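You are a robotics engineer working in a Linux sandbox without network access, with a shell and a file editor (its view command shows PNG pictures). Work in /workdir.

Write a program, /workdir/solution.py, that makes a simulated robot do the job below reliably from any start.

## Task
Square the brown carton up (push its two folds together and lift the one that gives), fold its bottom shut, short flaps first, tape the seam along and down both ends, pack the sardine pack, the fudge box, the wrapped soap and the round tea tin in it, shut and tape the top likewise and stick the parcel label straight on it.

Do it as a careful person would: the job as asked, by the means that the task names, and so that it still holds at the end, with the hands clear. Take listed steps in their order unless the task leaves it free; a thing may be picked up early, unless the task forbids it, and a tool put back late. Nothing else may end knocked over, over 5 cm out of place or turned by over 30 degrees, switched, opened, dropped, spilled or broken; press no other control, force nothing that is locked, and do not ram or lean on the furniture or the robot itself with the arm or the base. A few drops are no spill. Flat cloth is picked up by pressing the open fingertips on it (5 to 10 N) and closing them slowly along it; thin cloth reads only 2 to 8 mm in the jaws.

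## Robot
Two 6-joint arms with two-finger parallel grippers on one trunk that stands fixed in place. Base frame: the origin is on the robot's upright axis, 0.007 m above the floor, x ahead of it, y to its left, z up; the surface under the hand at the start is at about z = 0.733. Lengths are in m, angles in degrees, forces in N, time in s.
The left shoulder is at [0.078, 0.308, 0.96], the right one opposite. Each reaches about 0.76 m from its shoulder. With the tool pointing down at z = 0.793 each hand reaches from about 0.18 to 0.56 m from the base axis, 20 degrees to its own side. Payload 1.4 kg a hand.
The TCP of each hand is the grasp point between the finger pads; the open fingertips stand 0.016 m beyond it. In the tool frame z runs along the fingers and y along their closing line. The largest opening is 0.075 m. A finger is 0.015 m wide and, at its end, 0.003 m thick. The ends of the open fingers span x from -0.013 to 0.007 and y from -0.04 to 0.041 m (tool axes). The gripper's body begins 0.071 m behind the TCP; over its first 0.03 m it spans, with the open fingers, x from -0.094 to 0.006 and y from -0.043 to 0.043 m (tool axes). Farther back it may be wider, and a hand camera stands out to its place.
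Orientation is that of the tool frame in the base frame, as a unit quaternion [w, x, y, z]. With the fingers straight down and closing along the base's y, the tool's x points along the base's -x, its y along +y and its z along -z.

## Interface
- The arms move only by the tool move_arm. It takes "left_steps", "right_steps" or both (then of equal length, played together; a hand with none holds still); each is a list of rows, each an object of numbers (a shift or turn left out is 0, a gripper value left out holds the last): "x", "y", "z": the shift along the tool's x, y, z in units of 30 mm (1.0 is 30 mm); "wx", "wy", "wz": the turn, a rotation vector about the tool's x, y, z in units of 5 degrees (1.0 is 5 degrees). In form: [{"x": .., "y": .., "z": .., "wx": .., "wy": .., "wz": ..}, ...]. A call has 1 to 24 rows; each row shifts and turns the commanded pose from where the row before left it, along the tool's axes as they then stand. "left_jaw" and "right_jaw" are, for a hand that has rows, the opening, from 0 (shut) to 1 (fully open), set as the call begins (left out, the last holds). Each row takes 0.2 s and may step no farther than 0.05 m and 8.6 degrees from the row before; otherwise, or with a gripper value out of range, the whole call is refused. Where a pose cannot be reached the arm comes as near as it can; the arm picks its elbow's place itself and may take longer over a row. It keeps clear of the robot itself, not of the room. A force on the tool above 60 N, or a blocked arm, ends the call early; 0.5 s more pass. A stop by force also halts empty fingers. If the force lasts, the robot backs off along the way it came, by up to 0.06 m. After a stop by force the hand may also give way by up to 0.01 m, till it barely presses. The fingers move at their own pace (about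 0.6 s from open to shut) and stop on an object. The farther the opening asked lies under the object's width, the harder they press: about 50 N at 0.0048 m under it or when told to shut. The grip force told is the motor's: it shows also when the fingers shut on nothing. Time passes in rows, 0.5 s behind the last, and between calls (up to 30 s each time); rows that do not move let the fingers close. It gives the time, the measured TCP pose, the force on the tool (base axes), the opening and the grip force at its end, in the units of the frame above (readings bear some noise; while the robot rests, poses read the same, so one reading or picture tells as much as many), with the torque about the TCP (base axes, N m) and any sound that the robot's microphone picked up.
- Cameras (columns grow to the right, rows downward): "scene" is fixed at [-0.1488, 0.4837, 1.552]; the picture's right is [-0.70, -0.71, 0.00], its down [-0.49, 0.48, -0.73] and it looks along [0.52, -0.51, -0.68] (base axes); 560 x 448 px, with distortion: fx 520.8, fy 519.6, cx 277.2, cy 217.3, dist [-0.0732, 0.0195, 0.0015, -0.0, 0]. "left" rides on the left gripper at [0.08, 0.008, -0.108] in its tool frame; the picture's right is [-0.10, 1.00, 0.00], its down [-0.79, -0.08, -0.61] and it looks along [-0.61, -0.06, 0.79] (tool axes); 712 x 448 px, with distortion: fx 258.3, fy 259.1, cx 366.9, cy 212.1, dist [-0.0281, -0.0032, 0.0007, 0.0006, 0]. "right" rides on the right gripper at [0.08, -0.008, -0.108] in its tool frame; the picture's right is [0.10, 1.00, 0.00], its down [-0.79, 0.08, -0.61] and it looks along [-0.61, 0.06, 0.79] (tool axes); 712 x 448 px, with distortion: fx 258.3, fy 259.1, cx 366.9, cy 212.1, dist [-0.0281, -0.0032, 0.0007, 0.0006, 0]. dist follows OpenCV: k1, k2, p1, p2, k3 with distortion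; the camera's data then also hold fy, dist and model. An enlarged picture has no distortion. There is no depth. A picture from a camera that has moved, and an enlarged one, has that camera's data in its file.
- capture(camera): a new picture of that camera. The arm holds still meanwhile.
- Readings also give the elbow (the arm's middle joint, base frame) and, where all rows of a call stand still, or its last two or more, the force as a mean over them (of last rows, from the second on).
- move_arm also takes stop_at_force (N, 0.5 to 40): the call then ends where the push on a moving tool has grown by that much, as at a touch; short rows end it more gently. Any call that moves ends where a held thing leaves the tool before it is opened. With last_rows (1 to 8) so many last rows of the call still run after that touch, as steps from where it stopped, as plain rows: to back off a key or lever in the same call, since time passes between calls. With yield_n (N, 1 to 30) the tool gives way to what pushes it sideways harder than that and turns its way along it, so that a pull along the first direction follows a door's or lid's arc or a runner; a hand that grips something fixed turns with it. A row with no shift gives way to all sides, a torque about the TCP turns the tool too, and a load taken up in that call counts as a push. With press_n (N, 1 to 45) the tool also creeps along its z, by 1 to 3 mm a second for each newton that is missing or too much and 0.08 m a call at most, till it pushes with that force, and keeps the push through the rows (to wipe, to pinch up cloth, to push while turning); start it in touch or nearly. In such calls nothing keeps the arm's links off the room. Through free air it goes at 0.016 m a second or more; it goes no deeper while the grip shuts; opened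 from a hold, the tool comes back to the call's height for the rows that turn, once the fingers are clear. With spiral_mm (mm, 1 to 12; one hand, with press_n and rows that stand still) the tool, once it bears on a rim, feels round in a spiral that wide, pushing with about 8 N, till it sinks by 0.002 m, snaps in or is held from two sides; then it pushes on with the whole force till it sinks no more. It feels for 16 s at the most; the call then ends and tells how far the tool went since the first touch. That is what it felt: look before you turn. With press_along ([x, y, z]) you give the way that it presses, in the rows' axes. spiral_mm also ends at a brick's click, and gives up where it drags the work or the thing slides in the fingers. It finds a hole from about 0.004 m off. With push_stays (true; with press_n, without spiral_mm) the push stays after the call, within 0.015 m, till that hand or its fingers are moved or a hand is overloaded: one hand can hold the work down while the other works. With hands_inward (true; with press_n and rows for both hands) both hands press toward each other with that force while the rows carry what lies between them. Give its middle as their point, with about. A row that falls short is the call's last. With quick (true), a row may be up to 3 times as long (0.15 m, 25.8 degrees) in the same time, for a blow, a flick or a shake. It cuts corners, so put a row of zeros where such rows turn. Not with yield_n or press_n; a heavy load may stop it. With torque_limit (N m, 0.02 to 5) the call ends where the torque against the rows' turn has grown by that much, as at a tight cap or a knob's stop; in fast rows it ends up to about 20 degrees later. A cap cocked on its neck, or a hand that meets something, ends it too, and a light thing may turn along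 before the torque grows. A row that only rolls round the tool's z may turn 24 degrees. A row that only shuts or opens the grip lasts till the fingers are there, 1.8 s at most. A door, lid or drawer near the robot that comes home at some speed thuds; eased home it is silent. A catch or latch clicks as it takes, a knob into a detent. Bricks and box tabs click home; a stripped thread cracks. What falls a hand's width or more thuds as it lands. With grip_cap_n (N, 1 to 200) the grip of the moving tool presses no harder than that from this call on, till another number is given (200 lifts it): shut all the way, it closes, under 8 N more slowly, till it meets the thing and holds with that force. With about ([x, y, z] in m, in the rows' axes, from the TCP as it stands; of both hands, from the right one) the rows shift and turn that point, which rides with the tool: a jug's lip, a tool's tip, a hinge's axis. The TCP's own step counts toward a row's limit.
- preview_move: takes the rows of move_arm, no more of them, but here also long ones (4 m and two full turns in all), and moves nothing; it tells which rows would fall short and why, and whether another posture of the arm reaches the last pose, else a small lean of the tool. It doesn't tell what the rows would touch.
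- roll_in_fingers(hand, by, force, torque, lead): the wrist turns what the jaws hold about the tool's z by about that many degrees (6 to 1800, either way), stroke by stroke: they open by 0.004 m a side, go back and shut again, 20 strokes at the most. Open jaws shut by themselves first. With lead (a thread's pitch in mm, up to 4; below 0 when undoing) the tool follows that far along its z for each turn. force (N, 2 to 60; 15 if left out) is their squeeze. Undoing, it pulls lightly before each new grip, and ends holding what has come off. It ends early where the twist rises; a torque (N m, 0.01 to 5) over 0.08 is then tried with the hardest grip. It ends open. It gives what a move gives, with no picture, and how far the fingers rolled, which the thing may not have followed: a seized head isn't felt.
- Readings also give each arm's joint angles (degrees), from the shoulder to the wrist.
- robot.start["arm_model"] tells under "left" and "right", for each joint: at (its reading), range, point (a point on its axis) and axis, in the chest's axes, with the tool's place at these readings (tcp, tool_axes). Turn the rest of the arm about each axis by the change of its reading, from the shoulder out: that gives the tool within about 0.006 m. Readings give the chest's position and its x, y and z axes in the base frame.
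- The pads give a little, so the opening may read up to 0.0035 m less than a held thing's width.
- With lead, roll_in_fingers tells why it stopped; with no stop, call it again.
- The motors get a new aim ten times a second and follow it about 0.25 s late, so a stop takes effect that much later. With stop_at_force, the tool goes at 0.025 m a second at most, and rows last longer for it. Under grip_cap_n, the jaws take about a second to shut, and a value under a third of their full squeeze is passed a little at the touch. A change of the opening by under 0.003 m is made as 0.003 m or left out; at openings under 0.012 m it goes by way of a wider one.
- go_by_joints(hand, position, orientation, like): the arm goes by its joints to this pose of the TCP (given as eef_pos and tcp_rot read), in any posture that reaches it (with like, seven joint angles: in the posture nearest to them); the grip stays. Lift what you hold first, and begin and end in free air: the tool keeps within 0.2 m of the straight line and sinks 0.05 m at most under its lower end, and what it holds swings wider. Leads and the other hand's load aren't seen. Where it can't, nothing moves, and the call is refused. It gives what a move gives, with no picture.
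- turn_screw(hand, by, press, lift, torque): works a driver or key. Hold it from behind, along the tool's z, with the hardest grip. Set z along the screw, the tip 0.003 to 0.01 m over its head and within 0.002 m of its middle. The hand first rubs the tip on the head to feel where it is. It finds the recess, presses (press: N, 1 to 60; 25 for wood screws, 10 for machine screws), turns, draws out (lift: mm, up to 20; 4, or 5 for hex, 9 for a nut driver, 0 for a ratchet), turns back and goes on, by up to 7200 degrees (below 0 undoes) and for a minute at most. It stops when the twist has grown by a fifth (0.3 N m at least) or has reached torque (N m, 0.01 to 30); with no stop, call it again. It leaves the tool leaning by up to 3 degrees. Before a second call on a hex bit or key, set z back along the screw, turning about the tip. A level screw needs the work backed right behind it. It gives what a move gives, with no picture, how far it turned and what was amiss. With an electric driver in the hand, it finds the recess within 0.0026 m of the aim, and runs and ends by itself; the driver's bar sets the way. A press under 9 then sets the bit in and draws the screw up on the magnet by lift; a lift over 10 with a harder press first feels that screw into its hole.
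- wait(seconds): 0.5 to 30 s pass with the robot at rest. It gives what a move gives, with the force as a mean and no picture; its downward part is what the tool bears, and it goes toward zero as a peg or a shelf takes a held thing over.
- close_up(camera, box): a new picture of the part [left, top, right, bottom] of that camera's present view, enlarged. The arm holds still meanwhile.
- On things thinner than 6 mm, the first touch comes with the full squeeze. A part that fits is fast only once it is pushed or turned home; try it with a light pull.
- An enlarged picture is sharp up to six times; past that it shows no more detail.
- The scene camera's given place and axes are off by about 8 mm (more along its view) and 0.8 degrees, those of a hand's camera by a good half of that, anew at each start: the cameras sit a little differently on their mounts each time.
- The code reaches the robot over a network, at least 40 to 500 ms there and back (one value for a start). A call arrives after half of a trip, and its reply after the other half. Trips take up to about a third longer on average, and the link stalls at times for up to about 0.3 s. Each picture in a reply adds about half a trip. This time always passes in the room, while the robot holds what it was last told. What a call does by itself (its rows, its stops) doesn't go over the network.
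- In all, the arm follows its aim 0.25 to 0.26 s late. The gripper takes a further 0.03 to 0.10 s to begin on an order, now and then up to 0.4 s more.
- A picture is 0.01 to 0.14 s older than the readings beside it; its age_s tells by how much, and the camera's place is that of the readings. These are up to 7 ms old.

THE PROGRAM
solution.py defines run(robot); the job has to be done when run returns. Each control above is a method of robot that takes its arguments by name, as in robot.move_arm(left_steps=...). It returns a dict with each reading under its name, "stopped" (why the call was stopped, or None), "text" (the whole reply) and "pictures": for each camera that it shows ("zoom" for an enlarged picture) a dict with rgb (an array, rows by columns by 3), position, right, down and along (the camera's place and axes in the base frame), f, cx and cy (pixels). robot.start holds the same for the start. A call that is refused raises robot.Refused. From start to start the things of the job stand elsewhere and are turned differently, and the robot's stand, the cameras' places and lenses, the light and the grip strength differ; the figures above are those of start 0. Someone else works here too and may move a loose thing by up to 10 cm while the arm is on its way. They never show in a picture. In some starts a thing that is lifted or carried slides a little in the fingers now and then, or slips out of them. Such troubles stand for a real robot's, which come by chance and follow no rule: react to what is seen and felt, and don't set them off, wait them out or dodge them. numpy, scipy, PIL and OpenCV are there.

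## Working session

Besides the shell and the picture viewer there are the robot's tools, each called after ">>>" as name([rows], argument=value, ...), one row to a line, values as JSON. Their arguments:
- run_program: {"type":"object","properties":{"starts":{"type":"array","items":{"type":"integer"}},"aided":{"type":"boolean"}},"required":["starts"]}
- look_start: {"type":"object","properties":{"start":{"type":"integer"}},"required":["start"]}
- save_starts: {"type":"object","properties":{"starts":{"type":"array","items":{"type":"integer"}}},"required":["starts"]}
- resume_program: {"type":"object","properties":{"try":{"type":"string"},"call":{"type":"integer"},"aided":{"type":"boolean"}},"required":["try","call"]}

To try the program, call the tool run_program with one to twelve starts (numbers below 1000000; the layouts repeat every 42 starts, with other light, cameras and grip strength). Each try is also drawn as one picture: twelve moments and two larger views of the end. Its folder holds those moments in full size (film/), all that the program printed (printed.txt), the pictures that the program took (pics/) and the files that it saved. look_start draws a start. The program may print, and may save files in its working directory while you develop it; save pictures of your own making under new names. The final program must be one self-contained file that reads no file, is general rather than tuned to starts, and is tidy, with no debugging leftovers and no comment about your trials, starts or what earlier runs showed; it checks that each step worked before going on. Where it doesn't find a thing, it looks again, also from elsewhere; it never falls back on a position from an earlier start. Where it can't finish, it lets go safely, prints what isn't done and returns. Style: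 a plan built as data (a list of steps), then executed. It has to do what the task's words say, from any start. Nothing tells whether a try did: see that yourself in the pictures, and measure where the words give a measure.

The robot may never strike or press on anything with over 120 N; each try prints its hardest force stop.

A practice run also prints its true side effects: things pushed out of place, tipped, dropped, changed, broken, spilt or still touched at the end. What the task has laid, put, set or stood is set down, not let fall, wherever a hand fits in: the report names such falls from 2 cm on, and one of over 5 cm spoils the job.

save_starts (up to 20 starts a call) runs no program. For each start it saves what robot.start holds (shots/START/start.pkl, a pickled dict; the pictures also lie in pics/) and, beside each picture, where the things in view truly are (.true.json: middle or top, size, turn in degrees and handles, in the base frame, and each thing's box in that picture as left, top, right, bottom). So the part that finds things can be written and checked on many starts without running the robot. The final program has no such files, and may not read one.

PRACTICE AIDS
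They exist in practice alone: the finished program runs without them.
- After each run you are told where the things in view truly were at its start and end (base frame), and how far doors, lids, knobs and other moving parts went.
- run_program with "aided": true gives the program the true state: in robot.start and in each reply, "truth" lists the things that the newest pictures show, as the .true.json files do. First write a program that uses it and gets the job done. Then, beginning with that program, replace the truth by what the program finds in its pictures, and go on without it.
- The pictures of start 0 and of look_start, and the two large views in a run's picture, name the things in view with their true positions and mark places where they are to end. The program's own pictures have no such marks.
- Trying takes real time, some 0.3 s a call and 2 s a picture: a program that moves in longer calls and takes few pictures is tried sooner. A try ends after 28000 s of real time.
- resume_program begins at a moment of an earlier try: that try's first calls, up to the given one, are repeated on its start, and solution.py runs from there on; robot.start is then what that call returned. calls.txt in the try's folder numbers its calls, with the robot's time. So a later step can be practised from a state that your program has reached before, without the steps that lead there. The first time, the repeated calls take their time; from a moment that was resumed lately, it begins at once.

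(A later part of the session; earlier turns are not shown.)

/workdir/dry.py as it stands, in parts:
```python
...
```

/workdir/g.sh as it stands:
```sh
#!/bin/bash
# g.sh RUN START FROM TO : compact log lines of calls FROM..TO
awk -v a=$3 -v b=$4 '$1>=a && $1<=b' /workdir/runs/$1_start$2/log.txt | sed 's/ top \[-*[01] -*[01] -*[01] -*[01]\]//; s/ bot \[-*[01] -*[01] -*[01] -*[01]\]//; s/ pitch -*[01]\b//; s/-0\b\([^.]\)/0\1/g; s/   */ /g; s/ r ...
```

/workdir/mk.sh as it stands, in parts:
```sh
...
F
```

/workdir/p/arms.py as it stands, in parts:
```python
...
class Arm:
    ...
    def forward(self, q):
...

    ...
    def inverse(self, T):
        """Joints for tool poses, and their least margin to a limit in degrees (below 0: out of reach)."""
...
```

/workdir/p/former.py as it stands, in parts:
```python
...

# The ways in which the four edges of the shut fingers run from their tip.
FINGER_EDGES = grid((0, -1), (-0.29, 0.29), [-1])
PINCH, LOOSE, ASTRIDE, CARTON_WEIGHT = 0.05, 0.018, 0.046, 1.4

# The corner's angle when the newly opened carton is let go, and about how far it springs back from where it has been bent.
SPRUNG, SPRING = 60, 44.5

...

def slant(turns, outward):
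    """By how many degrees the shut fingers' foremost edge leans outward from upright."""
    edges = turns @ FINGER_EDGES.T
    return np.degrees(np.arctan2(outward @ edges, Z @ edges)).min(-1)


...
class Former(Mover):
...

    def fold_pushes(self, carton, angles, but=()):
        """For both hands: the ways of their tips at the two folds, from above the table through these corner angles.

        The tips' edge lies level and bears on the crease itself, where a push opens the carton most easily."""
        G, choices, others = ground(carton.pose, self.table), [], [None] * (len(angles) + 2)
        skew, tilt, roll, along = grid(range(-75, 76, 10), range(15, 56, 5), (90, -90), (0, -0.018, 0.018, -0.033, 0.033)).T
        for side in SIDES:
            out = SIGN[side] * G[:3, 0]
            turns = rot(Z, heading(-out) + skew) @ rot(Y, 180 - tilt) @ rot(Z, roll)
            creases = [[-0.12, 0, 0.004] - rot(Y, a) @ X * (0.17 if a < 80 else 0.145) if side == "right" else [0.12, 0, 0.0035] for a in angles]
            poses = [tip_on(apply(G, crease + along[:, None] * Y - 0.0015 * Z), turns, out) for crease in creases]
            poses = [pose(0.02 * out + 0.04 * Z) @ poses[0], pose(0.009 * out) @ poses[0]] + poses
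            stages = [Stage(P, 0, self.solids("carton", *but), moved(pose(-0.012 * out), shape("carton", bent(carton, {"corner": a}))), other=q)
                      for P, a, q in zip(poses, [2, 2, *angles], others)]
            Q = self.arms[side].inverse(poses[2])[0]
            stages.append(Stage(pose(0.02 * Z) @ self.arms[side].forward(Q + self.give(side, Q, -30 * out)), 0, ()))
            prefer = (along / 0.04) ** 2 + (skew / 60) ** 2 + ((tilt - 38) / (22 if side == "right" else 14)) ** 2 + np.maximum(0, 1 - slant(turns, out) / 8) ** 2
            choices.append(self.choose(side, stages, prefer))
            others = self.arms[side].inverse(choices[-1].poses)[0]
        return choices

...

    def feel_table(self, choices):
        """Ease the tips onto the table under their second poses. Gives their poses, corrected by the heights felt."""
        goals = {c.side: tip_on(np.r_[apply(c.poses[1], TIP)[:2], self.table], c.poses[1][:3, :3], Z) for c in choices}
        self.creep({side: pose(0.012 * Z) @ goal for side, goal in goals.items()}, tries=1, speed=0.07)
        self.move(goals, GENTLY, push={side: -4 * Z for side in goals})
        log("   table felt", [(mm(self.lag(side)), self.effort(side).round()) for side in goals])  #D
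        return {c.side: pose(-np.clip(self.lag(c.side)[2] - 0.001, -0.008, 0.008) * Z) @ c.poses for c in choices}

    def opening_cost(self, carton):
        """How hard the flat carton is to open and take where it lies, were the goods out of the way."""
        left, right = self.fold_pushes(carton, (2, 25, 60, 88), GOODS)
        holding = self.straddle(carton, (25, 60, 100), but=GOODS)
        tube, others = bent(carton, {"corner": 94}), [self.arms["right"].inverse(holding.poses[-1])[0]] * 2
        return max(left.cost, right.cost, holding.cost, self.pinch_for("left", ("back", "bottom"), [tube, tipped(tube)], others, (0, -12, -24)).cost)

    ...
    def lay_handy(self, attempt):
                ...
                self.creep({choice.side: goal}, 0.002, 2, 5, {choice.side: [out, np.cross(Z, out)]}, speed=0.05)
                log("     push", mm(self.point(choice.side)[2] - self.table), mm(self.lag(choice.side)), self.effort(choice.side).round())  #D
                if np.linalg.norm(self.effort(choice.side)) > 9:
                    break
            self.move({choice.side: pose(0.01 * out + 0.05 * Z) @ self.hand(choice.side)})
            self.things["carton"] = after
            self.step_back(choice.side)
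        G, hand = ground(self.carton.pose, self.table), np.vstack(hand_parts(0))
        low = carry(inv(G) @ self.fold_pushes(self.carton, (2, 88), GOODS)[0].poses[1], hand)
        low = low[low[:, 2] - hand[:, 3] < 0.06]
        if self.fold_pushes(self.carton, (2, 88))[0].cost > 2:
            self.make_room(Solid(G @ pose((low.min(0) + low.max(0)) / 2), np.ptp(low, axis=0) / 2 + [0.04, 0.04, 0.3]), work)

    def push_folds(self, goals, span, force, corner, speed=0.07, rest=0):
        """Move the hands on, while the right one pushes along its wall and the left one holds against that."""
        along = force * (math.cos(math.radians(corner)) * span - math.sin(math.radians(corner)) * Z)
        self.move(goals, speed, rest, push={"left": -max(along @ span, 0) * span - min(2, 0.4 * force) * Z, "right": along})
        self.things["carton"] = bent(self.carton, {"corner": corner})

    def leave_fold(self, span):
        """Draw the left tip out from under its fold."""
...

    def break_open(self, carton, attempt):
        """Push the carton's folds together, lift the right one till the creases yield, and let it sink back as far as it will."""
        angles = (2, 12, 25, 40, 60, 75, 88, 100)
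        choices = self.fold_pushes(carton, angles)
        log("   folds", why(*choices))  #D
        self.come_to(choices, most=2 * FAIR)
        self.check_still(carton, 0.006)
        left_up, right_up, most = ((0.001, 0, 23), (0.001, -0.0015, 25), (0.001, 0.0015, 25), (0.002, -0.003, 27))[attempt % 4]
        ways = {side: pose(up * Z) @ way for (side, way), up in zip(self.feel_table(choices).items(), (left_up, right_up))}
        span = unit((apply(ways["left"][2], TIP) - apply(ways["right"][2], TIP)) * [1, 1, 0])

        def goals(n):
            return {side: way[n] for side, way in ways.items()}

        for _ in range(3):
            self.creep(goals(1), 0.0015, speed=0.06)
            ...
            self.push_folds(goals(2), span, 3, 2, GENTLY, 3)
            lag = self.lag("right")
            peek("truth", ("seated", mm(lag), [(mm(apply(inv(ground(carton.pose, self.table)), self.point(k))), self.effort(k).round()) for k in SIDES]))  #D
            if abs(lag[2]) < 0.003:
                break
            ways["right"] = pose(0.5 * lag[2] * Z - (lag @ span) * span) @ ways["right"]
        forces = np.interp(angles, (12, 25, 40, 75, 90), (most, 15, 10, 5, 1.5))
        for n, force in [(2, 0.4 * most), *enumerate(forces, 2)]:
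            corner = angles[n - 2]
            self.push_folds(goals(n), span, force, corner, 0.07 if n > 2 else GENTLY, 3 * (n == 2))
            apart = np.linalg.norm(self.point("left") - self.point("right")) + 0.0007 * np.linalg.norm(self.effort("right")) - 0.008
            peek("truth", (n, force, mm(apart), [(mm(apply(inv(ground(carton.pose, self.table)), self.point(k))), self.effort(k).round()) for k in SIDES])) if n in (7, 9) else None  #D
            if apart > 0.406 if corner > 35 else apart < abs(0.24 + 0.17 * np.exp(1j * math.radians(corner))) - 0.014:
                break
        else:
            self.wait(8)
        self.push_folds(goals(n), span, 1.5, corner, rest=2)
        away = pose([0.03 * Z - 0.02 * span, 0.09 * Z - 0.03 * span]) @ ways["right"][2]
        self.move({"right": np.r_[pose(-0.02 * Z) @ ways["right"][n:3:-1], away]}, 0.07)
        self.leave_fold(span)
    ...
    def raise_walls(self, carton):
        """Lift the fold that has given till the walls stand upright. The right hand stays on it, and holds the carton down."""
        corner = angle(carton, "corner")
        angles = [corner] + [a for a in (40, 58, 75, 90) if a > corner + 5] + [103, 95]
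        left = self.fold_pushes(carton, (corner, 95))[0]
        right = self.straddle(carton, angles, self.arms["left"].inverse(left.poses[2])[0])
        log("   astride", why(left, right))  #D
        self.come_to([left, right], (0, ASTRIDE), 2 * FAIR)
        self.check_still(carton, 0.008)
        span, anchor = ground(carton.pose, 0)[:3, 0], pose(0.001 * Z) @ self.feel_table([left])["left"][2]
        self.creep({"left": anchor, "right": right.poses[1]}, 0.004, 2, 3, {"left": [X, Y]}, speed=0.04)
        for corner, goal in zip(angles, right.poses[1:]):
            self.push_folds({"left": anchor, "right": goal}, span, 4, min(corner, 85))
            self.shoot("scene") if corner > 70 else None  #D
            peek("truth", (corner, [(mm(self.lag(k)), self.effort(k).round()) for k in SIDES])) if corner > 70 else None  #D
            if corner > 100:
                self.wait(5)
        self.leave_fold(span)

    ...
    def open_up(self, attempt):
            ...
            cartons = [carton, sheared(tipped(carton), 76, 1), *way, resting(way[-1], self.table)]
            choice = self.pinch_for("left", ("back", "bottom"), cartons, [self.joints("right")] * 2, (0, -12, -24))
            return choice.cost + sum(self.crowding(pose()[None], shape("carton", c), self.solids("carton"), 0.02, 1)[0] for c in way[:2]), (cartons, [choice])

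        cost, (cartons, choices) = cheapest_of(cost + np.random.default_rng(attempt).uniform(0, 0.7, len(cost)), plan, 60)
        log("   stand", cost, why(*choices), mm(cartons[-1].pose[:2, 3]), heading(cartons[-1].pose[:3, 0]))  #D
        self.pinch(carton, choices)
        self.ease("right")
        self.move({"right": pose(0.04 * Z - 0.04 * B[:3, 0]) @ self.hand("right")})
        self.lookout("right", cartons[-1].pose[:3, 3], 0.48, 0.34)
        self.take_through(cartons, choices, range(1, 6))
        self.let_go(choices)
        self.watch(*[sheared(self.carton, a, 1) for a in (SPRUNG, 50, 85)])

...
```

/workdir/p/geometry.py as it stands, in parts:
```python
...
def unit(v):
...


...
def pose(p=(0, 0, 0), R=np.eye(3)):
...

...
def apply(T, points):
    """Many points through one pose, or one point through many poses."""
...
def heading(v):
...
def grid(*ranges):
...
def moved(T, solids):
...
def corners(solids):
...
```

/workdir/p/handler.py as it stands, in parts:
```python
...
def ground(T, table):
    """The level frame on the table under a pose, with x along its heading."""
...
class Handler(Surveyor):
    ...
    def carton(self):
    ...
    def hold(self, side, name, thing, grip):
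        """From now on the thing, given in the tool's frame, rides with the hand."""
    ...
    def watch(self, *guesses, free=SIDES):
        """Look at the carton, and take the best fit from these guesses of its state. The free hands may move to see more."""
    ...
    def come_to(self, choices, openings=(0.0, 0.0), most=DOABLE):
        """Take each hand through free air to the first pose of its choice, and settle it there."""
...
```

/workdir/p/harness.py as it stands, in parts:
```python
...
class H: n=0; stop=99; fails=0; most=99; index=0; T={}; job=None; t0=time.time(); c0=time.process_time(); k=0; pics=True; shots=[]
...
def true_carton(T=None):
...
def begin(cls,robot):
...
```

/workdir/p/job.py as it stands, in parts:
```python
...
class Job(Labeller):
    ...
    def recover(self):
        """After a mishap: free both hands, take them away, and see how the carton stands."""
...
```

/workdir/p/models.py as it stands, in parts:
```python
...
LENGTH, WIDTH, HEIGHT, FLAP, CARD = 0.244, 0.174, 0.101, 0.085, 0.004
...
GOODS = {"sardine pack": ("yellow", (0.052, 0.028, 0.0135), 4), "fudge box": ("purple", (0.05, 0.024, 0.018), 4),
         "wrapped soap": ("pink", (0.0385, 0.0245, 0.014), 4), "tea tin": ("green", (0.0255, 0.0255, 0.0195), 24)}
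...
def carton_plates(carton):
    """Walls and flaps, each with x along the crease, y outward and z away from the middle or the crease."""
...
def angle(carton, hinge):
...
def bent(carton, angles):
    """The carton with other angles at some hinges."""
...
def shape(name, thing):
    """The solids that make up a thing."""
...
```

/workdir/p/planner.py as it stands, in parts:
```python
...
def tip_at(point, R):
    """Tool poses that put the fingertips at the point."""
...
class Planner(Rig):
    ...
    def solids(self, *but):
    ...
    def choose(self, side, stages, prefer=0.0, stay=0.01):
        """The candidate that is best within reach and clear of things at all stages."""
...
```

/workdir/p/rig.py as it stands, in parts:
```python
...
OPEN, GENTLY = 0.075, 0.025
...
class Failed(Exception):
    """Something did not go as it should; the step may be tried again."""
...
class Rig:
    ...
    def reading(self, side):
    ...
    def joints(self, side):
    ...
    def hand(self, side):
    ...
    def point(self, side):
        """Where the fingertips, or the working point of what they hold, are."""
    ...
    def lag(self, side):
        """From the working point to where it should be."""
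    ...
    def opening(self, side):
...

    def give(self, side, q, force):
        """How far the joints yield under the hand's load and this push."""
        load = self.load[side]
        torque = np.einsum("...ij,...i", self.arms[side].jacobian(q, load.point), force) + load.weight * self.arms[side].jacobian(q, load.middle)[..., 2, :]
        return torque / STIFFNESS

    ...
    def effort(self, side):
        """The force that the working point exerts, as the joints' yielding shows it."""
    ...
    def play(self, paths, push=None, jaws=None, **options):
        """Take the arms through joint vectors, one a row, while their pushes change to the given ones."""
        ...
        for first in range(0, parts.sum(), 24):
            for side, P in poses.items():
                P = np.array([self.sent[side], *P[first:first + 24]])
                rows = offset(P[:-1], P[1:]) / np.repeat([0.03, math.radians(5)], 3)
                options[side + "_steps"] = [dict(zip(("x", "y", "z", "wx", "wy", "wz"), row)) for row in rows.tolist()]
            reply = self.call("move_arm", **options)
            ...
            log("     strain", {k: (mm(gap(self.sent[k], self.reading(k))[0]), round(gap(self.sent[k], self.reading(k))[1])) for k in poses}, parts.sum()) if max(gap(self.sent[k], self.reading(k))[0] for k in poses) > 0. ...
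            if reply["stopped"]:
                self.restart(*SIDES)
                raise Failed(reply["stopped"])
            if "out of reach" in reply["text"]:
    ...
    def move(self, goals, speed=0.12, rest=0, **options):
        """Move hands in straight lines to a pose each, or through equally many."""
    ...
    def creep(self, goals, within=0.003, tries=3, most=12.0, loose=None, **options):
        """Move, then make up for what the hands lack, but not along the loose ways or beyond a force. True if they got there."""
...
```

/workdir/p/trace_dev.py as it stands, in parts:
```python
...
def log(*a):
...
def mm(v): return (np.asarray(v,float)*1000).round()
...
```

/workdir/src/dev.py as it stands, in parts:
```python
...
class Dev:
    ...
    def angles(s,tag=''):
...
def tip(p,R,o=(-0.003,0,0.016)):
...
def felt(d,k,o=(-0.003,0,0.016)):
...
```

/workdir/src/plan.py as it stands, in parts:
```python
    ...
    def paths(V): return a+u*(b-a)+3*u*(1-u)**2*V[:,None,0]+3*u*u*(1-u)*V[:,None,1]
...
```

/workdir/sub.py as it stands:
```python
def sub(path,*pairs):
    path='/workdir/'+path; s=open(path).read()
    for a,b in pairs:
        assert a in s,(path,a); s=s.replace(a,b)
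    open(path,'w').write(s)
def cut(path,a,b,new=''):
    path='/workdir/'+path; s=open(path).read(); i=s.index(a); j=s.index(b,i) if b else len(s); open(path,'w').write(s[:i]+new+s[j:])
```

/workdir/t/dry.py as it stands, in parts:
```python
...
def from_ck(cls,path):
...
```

```bash
cd /workdir && cat > /tmp/e5.py <<'E'
from sub import *
sub('p/rig.py',('''            if reply["stopped"]:
''','''            if any(f"{side} hand): the held thing left" in (reply["stopped"] or "") and self.is_empty(side) for side in SIDES):
                done = sum(np.linalg.norm(path - self.joints(side), axis=1) for side, path in paths.items()).argmin()
                self.sent = {side: self.reading(side) for side in SIDES}
                return self.play({side: paths.get(side, np.array([self.aim[side]] * len(parts)))[done:] for side in SIDES}, self.push)
            if reply["stopped"]:
'''),
('''    def give(self, side, q, force):''','''    def is_empty(self, side):
        """Whether the jaws stand open, with nothing that they are meant to hold."""
        return self.opening(side) > 0.015 and not self.load[side].name

    def give(self, side, q, force):'''))
cut('p/former.py','    def fold_pushes(self, carton, angles, but=()):','    def feel_table(self, choices):','''    def fold_push(self, side, carton, angles, other=None, but=()):
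        """The way of a hand's shut tips at its fold, from above the table through these corner angles.

        Only a push on the very crease opens the carton, so the tips are so turned that, stood on the table, their foremost corner is level with it."""
        G = ground(carton.pose, self.table)
        out = SIGN[side] * G[:3, 0]
        creases = [[-0.12, 0, CARD] - rot(Y, a) @ X * (0.17 if a < 80 else 0.145) if side == "right" else [0.12, 0, CARD] for a in (FLAT, *angles)]
        skew, tilt, roll = grid(range(-70, 71, 10), range(20, 57, 4), range(0, 360, 15)).T
        turns = rot(Z, heading(-out) + skew) @ rot(Y, 180 - tilt) @ rot(Z, roll)
        ends = TIP_CORNERS @ np.swapaxes(turns, 1, 2)
        behind, heights = (v - v.min(1, keepdims=True) for v in (ends @ out, ends[..., 2]))
        miss = np.where(behind < 0.001, np.abs(heights - creases[0][2] - self.trial[side]), 0).max(1)
        prefer = (miss / 0.001) ** 2 + (skew / 60) ** 2 + ((tilt - 38) / 20) ** 2 + np.maximum(0, 1 - slant(turns, out) / 8) ** 2
        n, along = grid(np.flatnonzero(prefer < 2.5), (0, -0.018, 0.018, -0.033, 0.033)).T
        turns, ends, behind, prefer = (v[n.astype(int)] for v in (turns, ends, behind, prefer))
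        poses = [tip_at(apply(G, crease + along[:, None] * Y) - ends[np.arange(len(n)), behind.argmin(1)], turns) for crease in creases[1:]]
        poses = [pose(0.02 * out + 0.04 * Z) @ poses[0], pose(0.008 * out) @ poses[0]] + poses
        stages = [Stage(P, 0, self.solids("carton", *but), moved(pose(-0.012 * out), shape("carton", bent(carton, {"corner": a}))), other=other)
                  for P, a in zip(poses, [angles[0], angles[0], *angles])]
        Q = self.arms[side].inverse(poses[2])[0]
        stages.append(Stage(pose(0.02 * Z) @ self.arms[side].forward(Q + self.give(side, Q, -30 * out)), 0, ()))
        return self.choose(side, stages, prefer + (along / 0.04) ** 2)

    trial = dict.fromkeys(SIDES, 0)

    def fold_pushes(self, carton, angles, but=()):
        left = self.fold_push("left", carton, angles, None, but)
        return [left, self.fold_push("right", carton, angles, self.arms["left"].inverse(left.poses[2])[0], but)]

    def straddle(self, carton, angles, other=None, but=()):
        """The way of the right hand onto the raised fold and through these corner angles, with a fingertip on each wall beside it."""
        G, stages = ground(carton.pose, self.table), []
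        apart = ANY_TURN[:, :, 1] * np.sign(ANY_TURN[:, 2, 1:2])
        inward, up = (ASTRIDE * apart @ G[:3, ::2]).T
        upper = np.outer(inward, X) + 0.008 * np.abs(ANY_TURN[:, :, 0] @ G[:3, :3]) * [-1, 0, 1]
        for a in angles:
            plates = carton_plates(bent(carton, {"corner": a}))
            top = apply(inv(G), corners([plates["back"]]))
            poses = tip_at(apply(G, [top[:, 0].min(), 0, top[:, 2].max()] + upper) - astride(a) / 2 * apart, ANY_TURN)
            stages.append(Stage(poses, astride(a), self.solids("carton", *but), moved(G @ pose([0.008, 0, -0.004]) @ inv(G), plates.values()), other=other))
        stages.insert(0, stages[0]._replace(poses=pose(0.025 * Z - 0.035 * G[:3, 0]) @ stages[0].poses, opening=ASTRIDE))
        return self.choose("right", stages, (np.maximum(0, 0.032 - upper[:, 0]) / 0.008) ** 2 + (np.maximum(0, 0.028 - up) / 0.008) ** 2)

''')
sub('p/former.py',
('''# The ways in which the four edges of the shut fingers run from their tip.
FINGER_EDGES = grid((0, -1), (-0.29, 0.29), [-1])''','''# The corners of the shut fingers' tip, and the ways in which the fingers' edges run from them.
TIP_CORNERS, FINGER_EDGES = grid((0.0075, -0.0075), (-0.003, 0.003), [0]), grid((0, -1), (-0.29, 0.29), [-1])'''),
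('''# The corner's angle when the newly opened carton is let go, and about how far it springs back from where it has been bent.
SPRUNG, SPRING = 60, 44.5''','''# The corner's angle in the flat carton and when the newly opened one is let go, and how far it springs back from where it was bent.
FLAT, SPRUNG, SPRING = 2, 60, 44.5'''),
('''def slant(turns, outward):''','''def astride(corner):
    """The opening of jaws astride a fold with this angle."""
    return ASTRIDE * np.interp(corner, (55, 90, 105), (0.62, 1, 1.2))


def slant(turns, outward):'''),
('''        """Ease the tips onto the table under their second poses. Gives their poses, corrected by the heights felt."""''','''        """Ease the tips onto the table under their second poses. Gives their poses, raised or lowered so that those just touch it."""'''),
('''        return {c.side: pose(-np.clip(self.lag(c.side)[2] - 0.001, -0.008, 0.008) * Z) @ c.poses for c in choices}''',
'''        if min(self.lag(side)[2] for side in goals) < -0.009:
            raise Failed("a fingertip met something above the table")
        return {c.side: pose((self.point(c.side)[2] + 0.001 - apply(c.poses[1], TIP)[2]) * Z) @ c.poses for c in choices}'''),
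('''self.fold_pushes(self.carton, (2, 88), GOODS)[0].poses[1]''','''self.fold_push("left", self.carton, (FLAT, 88), but=GOODS).poses[1]'''),
('''self.fold_pushes(self.carton, (2, 88))[0].cost > 2:''','''self.fold_push("left", self.carton, (FLAT, 88)).cost > 2:'''),
('(2, 25, 60, 88), GOODS)','(FLAT, 25, 60, 88), GOODS)'),
('''    def push_folds(self, goals, span, force, corner, speed=0.07, rest=0):''','''    def push_folds(self, goals, span, force, corner, speed=0.07, rest=0, **options):'''),
('''"right": along})''','''"right": along}, **options)'''),
('''        left = self.fold_pushes(carton, (corner, 95))[0]''','''        left = self.fold_push("left", carton, (corner, 95))'''),
('''span, 4, min(corner, 85))''','''span, 2.5 + 1.5 * (corner == 95), min(corner, 85), jaws={"right": astride(corner)})'''),
('''        self.move({"right": pose(0.04 * Z - 0.04 * B[:3, 0]) @ self.hand("right")})''','''        self.move({"right": pose(0.04 * Z - 0.04 * B[:3, 0]) @ self.hand("right")}, jaws={"right": ASTRIDE + 0.012})'''),
('''    def break_open(self, carton, attempt):''','''    def seat_tips(self, choices, up):
        """Stand the right tip on the table, and push the carton up to it with the left one. Gives the hands' ways from there, and the way between them."""
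        ways = self.feel_table(choices)
        span = unit((self.point("left") - self.point("right")) * [1, 1, 0])
        ways["right"] = pose((self.point("right") - apply(ways["right"][2], TIP)) * [1, 1, 0] + up * Z) @ ways["right"]
        self.move({"right": ways["right"][2]}, GENTLY, 2, push={"right": -3 * Z * (not up)})
        stop = ((apply(ways["right"][2], TIP) - apply(choices[1].poses[2], TIP)) @ span - 0.006) * span
        self.move({"left": pose(0.012 * Z) @ ways["left"][1]}, 0.06)
        self.creep({"left": pose(0.0015 * Z) @ ways["left"][1]}, 0.0015, speed=0.04)
        self.creep({"left": pose(stop + 0.001 * Z) @ ways["left"][2]}, 0.002, 3, 3, {"left": np.cross(Z, span)}, speed=GENTLY)
        ways["left"] = pose((self.point("left") - apply(ways["left"][2], TIP)) * [1, 1, 0]) @ ways["left"]
        self.move({"left": ways["left"][2]}, GENTLY, 2, push={"left": -3 * Z - 2 * span})
        return ways, span

    def break_open(self, carton, attempt):'''))
E
PYTHONPATH=. python3 /tmp/e5.py; cd t && OPENBLAS_NUM_THREADS=1 python3 - <<'E'
from dry import *
from job import *
import glob,time
for s in (0,1,2,4,7,8):
    f=sorted(glob.glob(f'/workdir/runs/086_start{s}/ck*'))[1][14:]; j=from_ck(Job,f); c=j.carton; t=time.time(); ch=j.fold_pushes(c,(2,12,25,40,60,75,88,100)); G=ground(c.pose,j.table)
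    print(f,round(time.time()-t,1),*[(round(x.cost,1),'z',(inv(G)@x.poses[2])[:3,2].round(2).tolist(),'h',mm(apply(inv(G)@x.poses[2],TIP+TIP_CORNERS)[:,2]).tolist(),np.degrees(j.arms[x.side].inverse(x.poses[2])[0]).round().tolist()) for x in ch])
E
```

```text
086_start0/ck0107.pkl 0.1 (np.float64(0.9), 'z', [-0.6, -0.22, -0.77], 'h', [4.0, 0.0, 4.0, 0.0], [-39.0, 45.0, 22.0, -13.0, -20.0, -64.0]) (np.float64(1.1), 'z', [0.56, -0.32, -0.77], 'h', [0.0, 3.0, 7.0, 10.0], [-47.0, 48.0, 7.0, 48.0, 38.0, -65.0])
086_start1/ck0104.pkl 0.1 (np.float64(0.8), 'z', [-0.64, -0.37, -0.67], 'h', [4.0, 0.0, 10.0, 6.0], [-39.0, 70.0, -30.0, 13.0, -33.0, -25.0]) (np.float64(1.3), 'z', [0.6, -0.22, -0.77], 'h', [0.0, 3.0, 7.0, 10.0], [-65.0, 42.0, 17.0, 45.0, 37.0, -69.0])
086_start2/ck0102.pkl 0.2 (np.float64(0.1), 'z', [-0.63, -0.11, -0.77], 'h', [4.0, 0.0, 4.0, 0.0], [-46.0, 58.0, -6.0, 10.0, -29.0, -48.0]) (np.float64(2.7), 'z', [0.49, -0.41, -0.77], 'h', [-0.0, 2.0, 8.0, 10.0], [-74.0, 39.0, 21.0, 45.0, 37.0, -83.0])
086_start4/ck0081.pkl 0.2 (np.float64(0.4), 'z', [-0.6, -0.22, -0.77], 'h', [4.0, 0.0, 4.0, 0.0], [-34.0, 40.0, 28.0, -9.0, -25.0, -56.0]) (np.float64(0.7), 'z', [0.56, -0.32, -0.77], 'h', [0.0, 3.0, 7.0, 10.0], [-48.0, 36.0, 25.0, 39.0, 38.0, -60.0])
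086_start7/ck0183.pkl 0.2 (np.float64(1.3), 'z', [-0.6, -0.35, -0.72], 'h', [4.0, -0.0, 4.0, -0.0], [-40.0, 54.0, 10.0, -16.0, -14.0, -76.0]) (np.float64(1.7), 'z', [0.38, -0.45, -0.81], 'h', [1.0, 2.0, 8.0, 10.0], [-41.0, 55.0, -9.0, 38.0, 35.0, -48.0])
086_start8/ck0149.pkl 0.2 (np.float64(1.5), 'z', [-0.53, -0.45, -0.72], 'h', [4.0, -0.0, 7.0, 3.0], [-42.0, 38.0, 37.0, -28.0, -12.0, -62.0]) (np.float64(1.0), 'z', [0.56, -0.32, -0.77], 'h', [0.0, 3.0, 7.0, 10.0], [-54.0, 36.0, 26.0, 40.0, 38.0, -63.0])
```

```bash
cd /workdir && cat > solution.py <<'E'
import os; os.environ['OPENBLAS_NUM_THREADS']='1'
import sys; sys.path.insert(0,'/workdir/p')
from job import *
import harness
def run(robot):
    j,i=harness.begin(Job,robot); harness.H.pics=False
    def tc():
        t=harness.true_carton(); return round(t.form[0]),round(math.degrees(math.asin(t.pose[2,0])))
    for l,r,F in [(0,0,20),(0,0,12),(0,-2,20),(0,-2,12),(0,1.5,20),(0,1.5,12),(0,-4,20),(1.5,0,12),(-1.2,0,12),(1.5,-2,12),(0,0,8),(0,-1,16)]:
        try:
            j.trial=dict(left=l/1000,right=r/1000); carton=j.watch(bent(j.carton,{'corner':2}),free=()); angles=(2,12,25); G=inv(ground(carton.pose,j.table))
            ch=j.fold_pushes(carton,(2,12,25,40,60,88)); j.come_to(ch); ways,span=j.seat_tips(ch,0)
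            goals=lambda n:{s:w[n] for s,w in ways.items()}; out=[[(mm(apply(G,j.point(k))),j.effort(k).round()) for k in SIDES]]
            j.push_folds(goals(2),span,.3*F,20,GENTLY,3); j.push_folds(goals(2),span,.7*F,8,GENTLY,3); out.append([mm(apply(G,j.point(k))[::2]) for k in SIDES])
            j.push_folds(goals(3),span,F,12); out.append(tc()); j.push_folds(goals(4),span,min(F,15),25); out.append(tc())
            out.append(mm(np.linalg.norm(j.point("left")-j.point("right"))))
            log('TRIAL',l,r,F,*out)
            j.push_folds(goals(3),span,8,12); j.push_folds(goals(2),span,5,2,0.04); j.push_folds(goals(2),span,0,2,rest=2)
            j.move({'right':pose([0.003*Z-0.012*span,0.05*Z-0.03*span])@j.hand('right')},0.05); j.leave_fold(span)
        except Failed as e: log('TRIAL',l,r,F,e,out); j.recover()
        except Exception: log('CRASH',harness.traceback.format_exc()[-900:]); break
E
```

```text
(no output)
```

>>> resume_program(try="086_start2", call=102, aided=true)

```text
start 2: the program ran to its end; ended at 626 s after 307 calls; force stops 0; side effects: none; picture: runs/087_start2/film.png
truly, at the start (base frame, m): brown carton middle [0.299, -0.274, 0.742], turned -106.0 degrees; sardine pack middle [0.385, 0.076, 0.753], turned 143.0 degrees; brown carton inside top [0.256, -0.262, 0.829], turned -106.0 degrees; fudge box middle [0.291, -0.024, 0.759], turned -29.0 degrees; wrapped soap middle [0.435, -0.055, 0.754], turned -154.0 degrees; round tea tin middle [0.533, 0.146, 0.761], turned 78.0 degrees; parcel label middle [0.547, -0.093, 0.816], turned -105.0 degrees; brown carton front top flap middle [0.389, -0.3, 0.742], turned to 0.0 degrees (shut 90.0, open 0.0); brown carton left wall middle [0.309, -0.24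, 0.749], turned to 2.0 degrees (shut 90.0, open 0.0); brown carton left top flap middle [0.395, -0.265, 0.749], turned to 0.0 degrees (shut 90.0, open 0.0); brown carton back wall middle [0.252, -0.437, 0.752], turned to 178.0 degrees (shut 90.0, open 0.0); brown carton back top flap middle [0.342, -0.463, 0.752], turned to 0.0 degrees (shut 90.0, open 0.0); brown carton front bottom flap middle [0.209, -0.248, 0.742], turned to 0.0 degrees (shut 90.0, open 0.0); brown carton left bottom flap middle [0.222, -0.215, 0.749], turned to 0.0 degrees (shut 90.0, open 0.0); brown carton back bottom flap middle [0.161, -0.411, 0.752], turned to 0.0 degrees (shut 90.0, open 0.0); blue tape gun middle [0.307, -0.659, 0.77], turned -17.0 degrees
truly, at the end (base frame, m): brown carton middle [0.264, -0.394, 0.742], turned -114.0 degrees; sardine pack middle [0.385, 0.076, 0.753], turned 143.0 degrees; brown carton inside top [0.223, -0.376, 0.829], turned -114.0 degrees; fudge box middle [0.301, 0.024, 0.759], turned -45.0 degrees; wrapped soap middle [0.453, 0.125, 0.754], turned -45.0 degrees; round tea tin middle [0.533, 0.146, 0.761], turned 78.0 degrees; parcel label middle [0.547, -0.093, 0.816], turned -105.0 degrees; brown carton left wall middle [0.278, -0.362, 0.749], turned to 2.0 degrees (shut 90.0, open 0.0); brown carton right wall middle [0.181, -0.582, 0.745], turned to 2.0 degrees (shut 90.0, open 0.0); brown carton left top flap middle [0.36, -0.398, 0.749], turned to 0.1 degrees (shut 90.0, open 0.0); brown carton right bottom flap middle [0.099, -0.545, 0.745], turned to -0.1 degrees (shut 90.0, open 0.0); brown carton left bottom flap middle [0.196, -0.326, 0.749], turned to -0.0 degrees (shut 90.0, open 0.0); brown carton back wall middle [0.195, -0.549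, 0.752], turned to 178.0 degrees (shut 90.0, open 0.0); brown carton right top flap middle [0.263, -0.618, 0.746], turned to 0.3 degrees (shut 90.0, open 0.0); brown carton back bottom flap middle [0.109, -0.511, 0.752], turned to 0.4 degrees (shut 90.0, open 0.0); brown carton front top flap middle [0.35, -0.432, 0.742], turned to 0.1 degrees (shut 90.0, open 0.0)
truly, parts that move: brown carton front top flap turns from 90 (shut) to 0 (open) degrees: 0 at the start, 0 to 0.1 on the way, 0.1 at the end; brown carton left wall turns from 90 (shut) to 0 (open) degrees: 2 at the start, 2 to 15.3 on the way, 2 at the end; brown carton left top flap turns from 90 (shut) to 0 (open) degrees: 0 at the start, 0 to 0.1 on the way, 0.1 at the end; brown carton back wall turns from 90 (shut) to 0 (open) degrees: 178 at the start, 164.7 to 178 on the way, 178 at the end; brown carton back top flap turns from 90 (shut) to 0 (open) degrees: 0 at the start, 0 to 0.2 on the way, -0 at the end; brown carton front bottom flap turns from 90 (shut) to 0 (open) degrees: 0 at the start, 0 to 0.8 on the way, 0.4 at the end; brown carton left bottom flap turns from 90 (shut) to 0 (open) degrees: 0 at the start, 0 to 0 on the way, -0 at the end; brown carton back bottom flap turns from 90 (shut) to 0 (open) degrees: 0 at the start, 0 to 4.5 on the way, 0.4 at the end
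```

```bash
cd /workdir && grep -E "TRIAL|CRASH|begin" -A0 runs/087_start2/log.txt | sed 's/[()]//g' | grep -v "^--" | cut -c1-200
```

```text
102 begin 09:45:04 /workdir/runs/086_start2/ck0102.pkl 1.4
122 TRIAL 0 0 20 [105 -14 1] [-0 -5 -4] [-305 -12 6] [0 0 -3] [101 5] [-298 4] 11 0 15 -2 395
146 TRIAL 0 0 12 [107 -10 3] [-0 -3 -4] [-303 -23 5] [0 -0 -2] [105 6] [-298 5] 11 0 2 1 352
147 TRIAL 0 0 12 the right hand was held up [107 -10 3] [-0 -3 -4] [-303 -23 5] [0 -0 -2] [105 6] [-298 5] 11 0 2 1 352
178 TRIAL 0 -2 20 [113 -7 2] [-1 -4 -5] [-305 24 3] [1 0 -4] [109 5] [-298 1] 11 0 12 -3 406
204 TRIAL 0 -2 12 [110 -10 2] [-1 -5 -5] [-308 22 4] [1 -0 -4] [107 5] [-302 3] 12 0 10 -4 407
218 TRIAL 0 1.5 20 a fingertip met something above the table [110 -10 2] [-1 -5 -5] [-308 22 4] [1 -0 -4] [107 5] [-302 3] 12 0 10 -4 407
249 TRIAL 0 1.5 12 [116 -11 1] [-1 -5 -6] [-303 25 4] [1 -0 -4] [111 5] [-297 5] 11 0 12 -3 403
275 TRIAL 0 -4 20 [113 -10 4] [-1 -5 -5] [-306 20 4] [0 0 -3] [107 9] [-298 2] 13 0 12 -4 405
299 TRIAL 1.5 0 12 [111 12 3] [-1 -4 -4] [-302 27 4] [1 -0 -4] [108 6] [-300 3] 10 0 13 -3 402
326 TRIAL -1.2 0 12 [118 11 7] [-1 -4 -5] [-300 27 4] [1 0 -4] [110 8] [-294 3] 11 0 12 -3 400
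353 TRIAL 1.5 -2 12 [114 12 4] [-1 -4 -5] [-306 22 4] [1 -0 -3] [111 6] [-303 4] 12 0 12 -4 409
379 TRIAL 0 0 8 [116 -10 2] [-1 -6 -6] [-299 26 5] [0 0 -3] [114 6] [-297 4] 10 0 12 -4 407
404 TRIAL 0 -1 16 [119 -12 2] [-1 -6 -7] [-307 5 4] [1 -0 -4] [109 7] [-301 2] 10 0 15 -1 404
```

```bash
cd /workdir
cat > /tmp/e6.py <<'E'
from sub import *
sub('p/former.py',(' - self.trial[side])',')'),('''    trial = dict.fromkeys(SIDES, 0)

''',''),('def seat_tips(self, choices, up):','def seat_tips(self, choices):'),(' * [1, 1, 0] + up * Z) @',' * [1, 1, 0]) @'),('-3 * Z * (not up)}','-3 * Z}'))
cut('p/former.py','''        left_up, right_up, most =''','''            corner = angles[n - 2]''','''        ways, span = self.seat_tips(choices)

        def goals(n):
            return {side: way[n] for side, way in ways.items()}

        most = 17 + 3 * attempt
        forces = np.interp(angles, (FLAT, 12, 25, 40, 75, 90), (0.7 * most, most, 15, 10, 5, 1.5))
        self.push_folds(goals(2), span, 0.3 * most, 20, GENTLY, 3)
        for n, force in enumerate(forces, 2):
''')
sub('p/former.py',('angles = (2, 12, 25, 40, 60, 75, 88, 100)','angles = (FLAT, 12, 25, 40, 60, 75, 88, 100)'),(' if n in (7, 9) else None',''))
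E
PYTHONPATH=. python3 /tmp/e6.py; ./mk.sh 3 3
```

```text
(no output)
```

>>> resume_program(try="086_start7", call=183, aided=true)

```text
start 7: the program ran to its end; ended at 460 s after 98 calls; force stops 0; side effects: none; picture: runs/088_start7/film.png
truly, at the start (base frame, m): brown carton middle [0.462, -0.329, 0.738], turned -98.0 degrees; sardine pack middle [0.411, 0.12, 0.75], turned 166.0 degrees; brown carton inside top [0.418, -0.323, 0.825], turned -98.0 degrees; fudge box middle [0.409, -0.11, 0.754], turned 57.0 degrees; wrapped soap middle [0.446, 0.002, 0.75], turned -86.0 degrees; round tea tin middle [0.287, -0.148, 0.756], turned -127.0 degrees; parcel label middle [0.557, -0.031, 0.812], turned -104.0 degrees; brown carton left bottom flap middle [0.378, -0.282, 0.745], turned to 0.0 degrees (shut 90.0, open 0.0); brown carton front bottom flap middle [0.369, -0.316, 0.738], turned to 0.0 degrees (shut 90.0, open 0.0); brown carton left wall middle [0.467, -0.294, 0.745], turned to 2.0 degrees (shut 90.0, open 0.0); brown carton back bottom flap middle [0.345, -0.484, 0.748], turned to 0.0 degrees (shut 90.0, open 0.0); brown carton right bottom flap middle [0.344, -0.519, 0.741], turned to -0.0 degrees (shut 90.0, open 0.0); brown carton left top flap middle [0.556, -0.307, 0.745], turned to 0.0 degrees (shut 90.0, open 0.0); brown carton back wall middle [0.438, -0.497, 0.748], turned to 178.0 degrees (shut 90.0, open 0.0); brown carton front top flap middle [0.555, -0.343, 0.738], turned to 0.0 degrees (shut 90.0, open 0.0); brown carton back top flap middle [0.531, -0.511, 0.748], turned to 0.0 degrees (shut 90.0, open 0.0)
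truly, at the end (base frame, m): brown carton middle [0.328, -0.224, 0.873], turned -46.0 degrees; sardine pack middle [0.411, 0.12, 0.75], turned 166.0 degrees; fudge box middle [0.352, 0.023, 0.754], turned 45.0 degrees; wrapped soap middle [0.494, 0.077, 0.75], turned -90.0 degrees; round tea tin middle [0.279, -0.298, 0.756], turned -154.0 degrees; parcel label middle [0.557, -0.031, 0.812], turned -104.0 degrees; brown carton front bottom flap middle [0.328, -0.224, 0.967], turned to 1.1 degrees (shut 90.0, open 0.0); brown carton left bottom flap middle [0.328, -0.112, 0.963], turned to 0.0 degrees (shut 90.0, open 0.0); brown carton right bottom flap middle [0.494, -0.29, 0.963], turned to -0.0 degrees (shut 90.0, open 0.0); brown carton back bottom flap middle [0.495, -0.177, 0.967], turned to -0.6 degrees (shut 90.0, open 0.0); brown carton left wall middle [0.328, -0.112, 0.873], turned to 61.5 degrees (shut 90.0, open 0.0); brown carton right wall middle [0.494, -0.29, 0.873], turned to 61.5 degrees (shut 90.0, open 0.0); brown carton front top flap middle [0.328, -0.224, 0.779], turned to 1.2 degrees (shut 90.0, open 0.0); brown carton back wall middle [0.494, -0.178, 0.873], turned to 118.5 degrees (shut 90.0, open 0.0); brown carton left top flap middle [0.328, -0.113, 0.783], turned to 1.4 degrees (shut 90.0, open 0.0); brown carton right top flap middle [0.494, -0.29, 0.783], turned to -0.0 degrees (shut 90.0, open 0.0)
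truly, parts that move: brown carton left bottom flap turns from 90 (shut) to 0 (open) degrees: 0 at the start, 0 to 0 on the way, 0 at the end; brown carton front bottom flap turns from 90 (shut) to 0 (open) degrees: 0 at the start, 0 to 1.2 on the way, 1.1 at the end; brown carton left wall turns from 90 (shut) to 0 (open) degrees: 2 at the start, 2 to 103.3 on the way, 61.5 at the end; brown carton back bottom flap turns from 90 (shut) to 0 (open) degrees: 0 at the start, -8.4 to 3.6 on the way, -0.6 at the end; brown carton right bottom flap turns from 90 (shut) to 0 (open) degrees: -0 at the start, -0 to -0 on the way, -0 at the end; brown carton left top flap turns from 90 (shut) to 0 (open) degrees: 0 at the start, 0 to 2.3 on the way, 1.4 at the end; brown carton back wall turns from 90 (shut) to 0 (open) degrees: 178 at the start, 76.7 to 178 on the way, 118.5 at the end; brown carton front top flap turns from 90 (shut) to 0 (open) degrees: 0 at the start, 0 to 1.3 on the way, 1.2 at the end
```

```bash
cd /workdir && ./g.sh 088 7 0 420 | grep -vE "strain| seen " | sed -E 's/TRUE.*yaw/y/; s/roll 9. //; s/(top|bot) \[.*//; s/; the comm.*//; s/[()]//g; s/margin.*q \[[^]]*\]//' | cut -c1-130
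```

```text
183 begin 09:55:22 /workdir/runs/086_start7/ck0183.pkl 1.5
189 see 0.81/0.81 401 [455 -242 90] yaw 90 c 1 
189 folds l 1.3 r 1.7
198 see 0.79/0.79 188 [456 -243 90] yaw 90 c 1 
200 table felt [2 -3 1] [1 -1 -4] [3 -1 -2] [1 0 -4]
209 2 11.9 408 [114 22 6] [1 -13 -3] [-294 7 9] [-1 11 0] y 91 c 2
210 3 17 407 [113 23 6] [1 -17 -3] [-290 10 34] [-1 16 -2] y 91 c 10
211 4 15 404 [114 22 5] [1 -15 -3] [-283 12 65] [-1 14 -4] y 91 c 21
212 5 10 392 [116 22 3] [1 -9 -4] [-265 14 103] [0 8 -4] y 91 c 36
213 6 7.14 361 [118 22 2] [1 -6 -4] [-221 11 139] [-1 4 -3] y 92 c 57
214 7 5 325 [119 21 1] [1 -3 -4] [-177 15 151] [0 1 0] y 92 c 73
215 8 1.97 294 [119 20 2] [1 -3 -3] [-146 8 142] [1 2 -1] y 93 c 84
216 9 1.5 263 [118 22 3] [1 -2 -3] [-114 6 140] [-1 1 1] y 94 c 98
225 see 0.83/0.83 413 [452 -250 90] yaw 93 c 41 
225 astride l 0.8 r 0.7
232 see 0.79/0.79 236 [451 -251 90] yaw 93 c 40 
234 table felt [3 -2 0] [1 -2 -6]
240 75 [-1 0 0] [0 -1 -1] [0 10 2] [1 3 -2] y 94 c 72
242 90 [-1 -1 0] [0 -1 -2] [1 4 -2] [1 1 -2] y 94 c 90
244 103 [0 0 0] [0 -1 -2] [1 4 -2] [2 2 -2] y 94 c 103
247 95 [0 0 0] [0 -1 -2] [-2 3 0] [0 1 -4] y 95 c 98
252 see 0.78/0.78 258 [456 -252 90] yaw 95 c 99 ERR [2 -2 -1] 0.1 [1 0 0 0 0 1 0 1 -2]
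252 stand 5.64 l 0.9 [389 -161] 133
259 see 0.82/0.82 218 [454 -252 91] yaw 95 c 99 ERR [1 -3 0] 0.1
267 [502 -180 142] 76 3 [3 8 -12] y 93 roll 118 c 83 
269 [472 -167 216] 70 3 [-4 3 -14] y 106 roll 134 pitch -5 c 70
271 [432 -162 216] 65 3 [-2 -2 -8] y 120 roll 156 pitch -5 c 68
273 [389 -161 186] 60 3 [0 1 -10] y 132 roll 177 c 66 
275 [389 -161 136] 60 3 [0 1 -7] y 134 roll 178 c 62
281 see 0.81/0.81 516 [392 -167 135] yaw 133 c 62 
281 STEP 3 open_up | sim 459 wall 324 cpu 10
281 LEFT 
```

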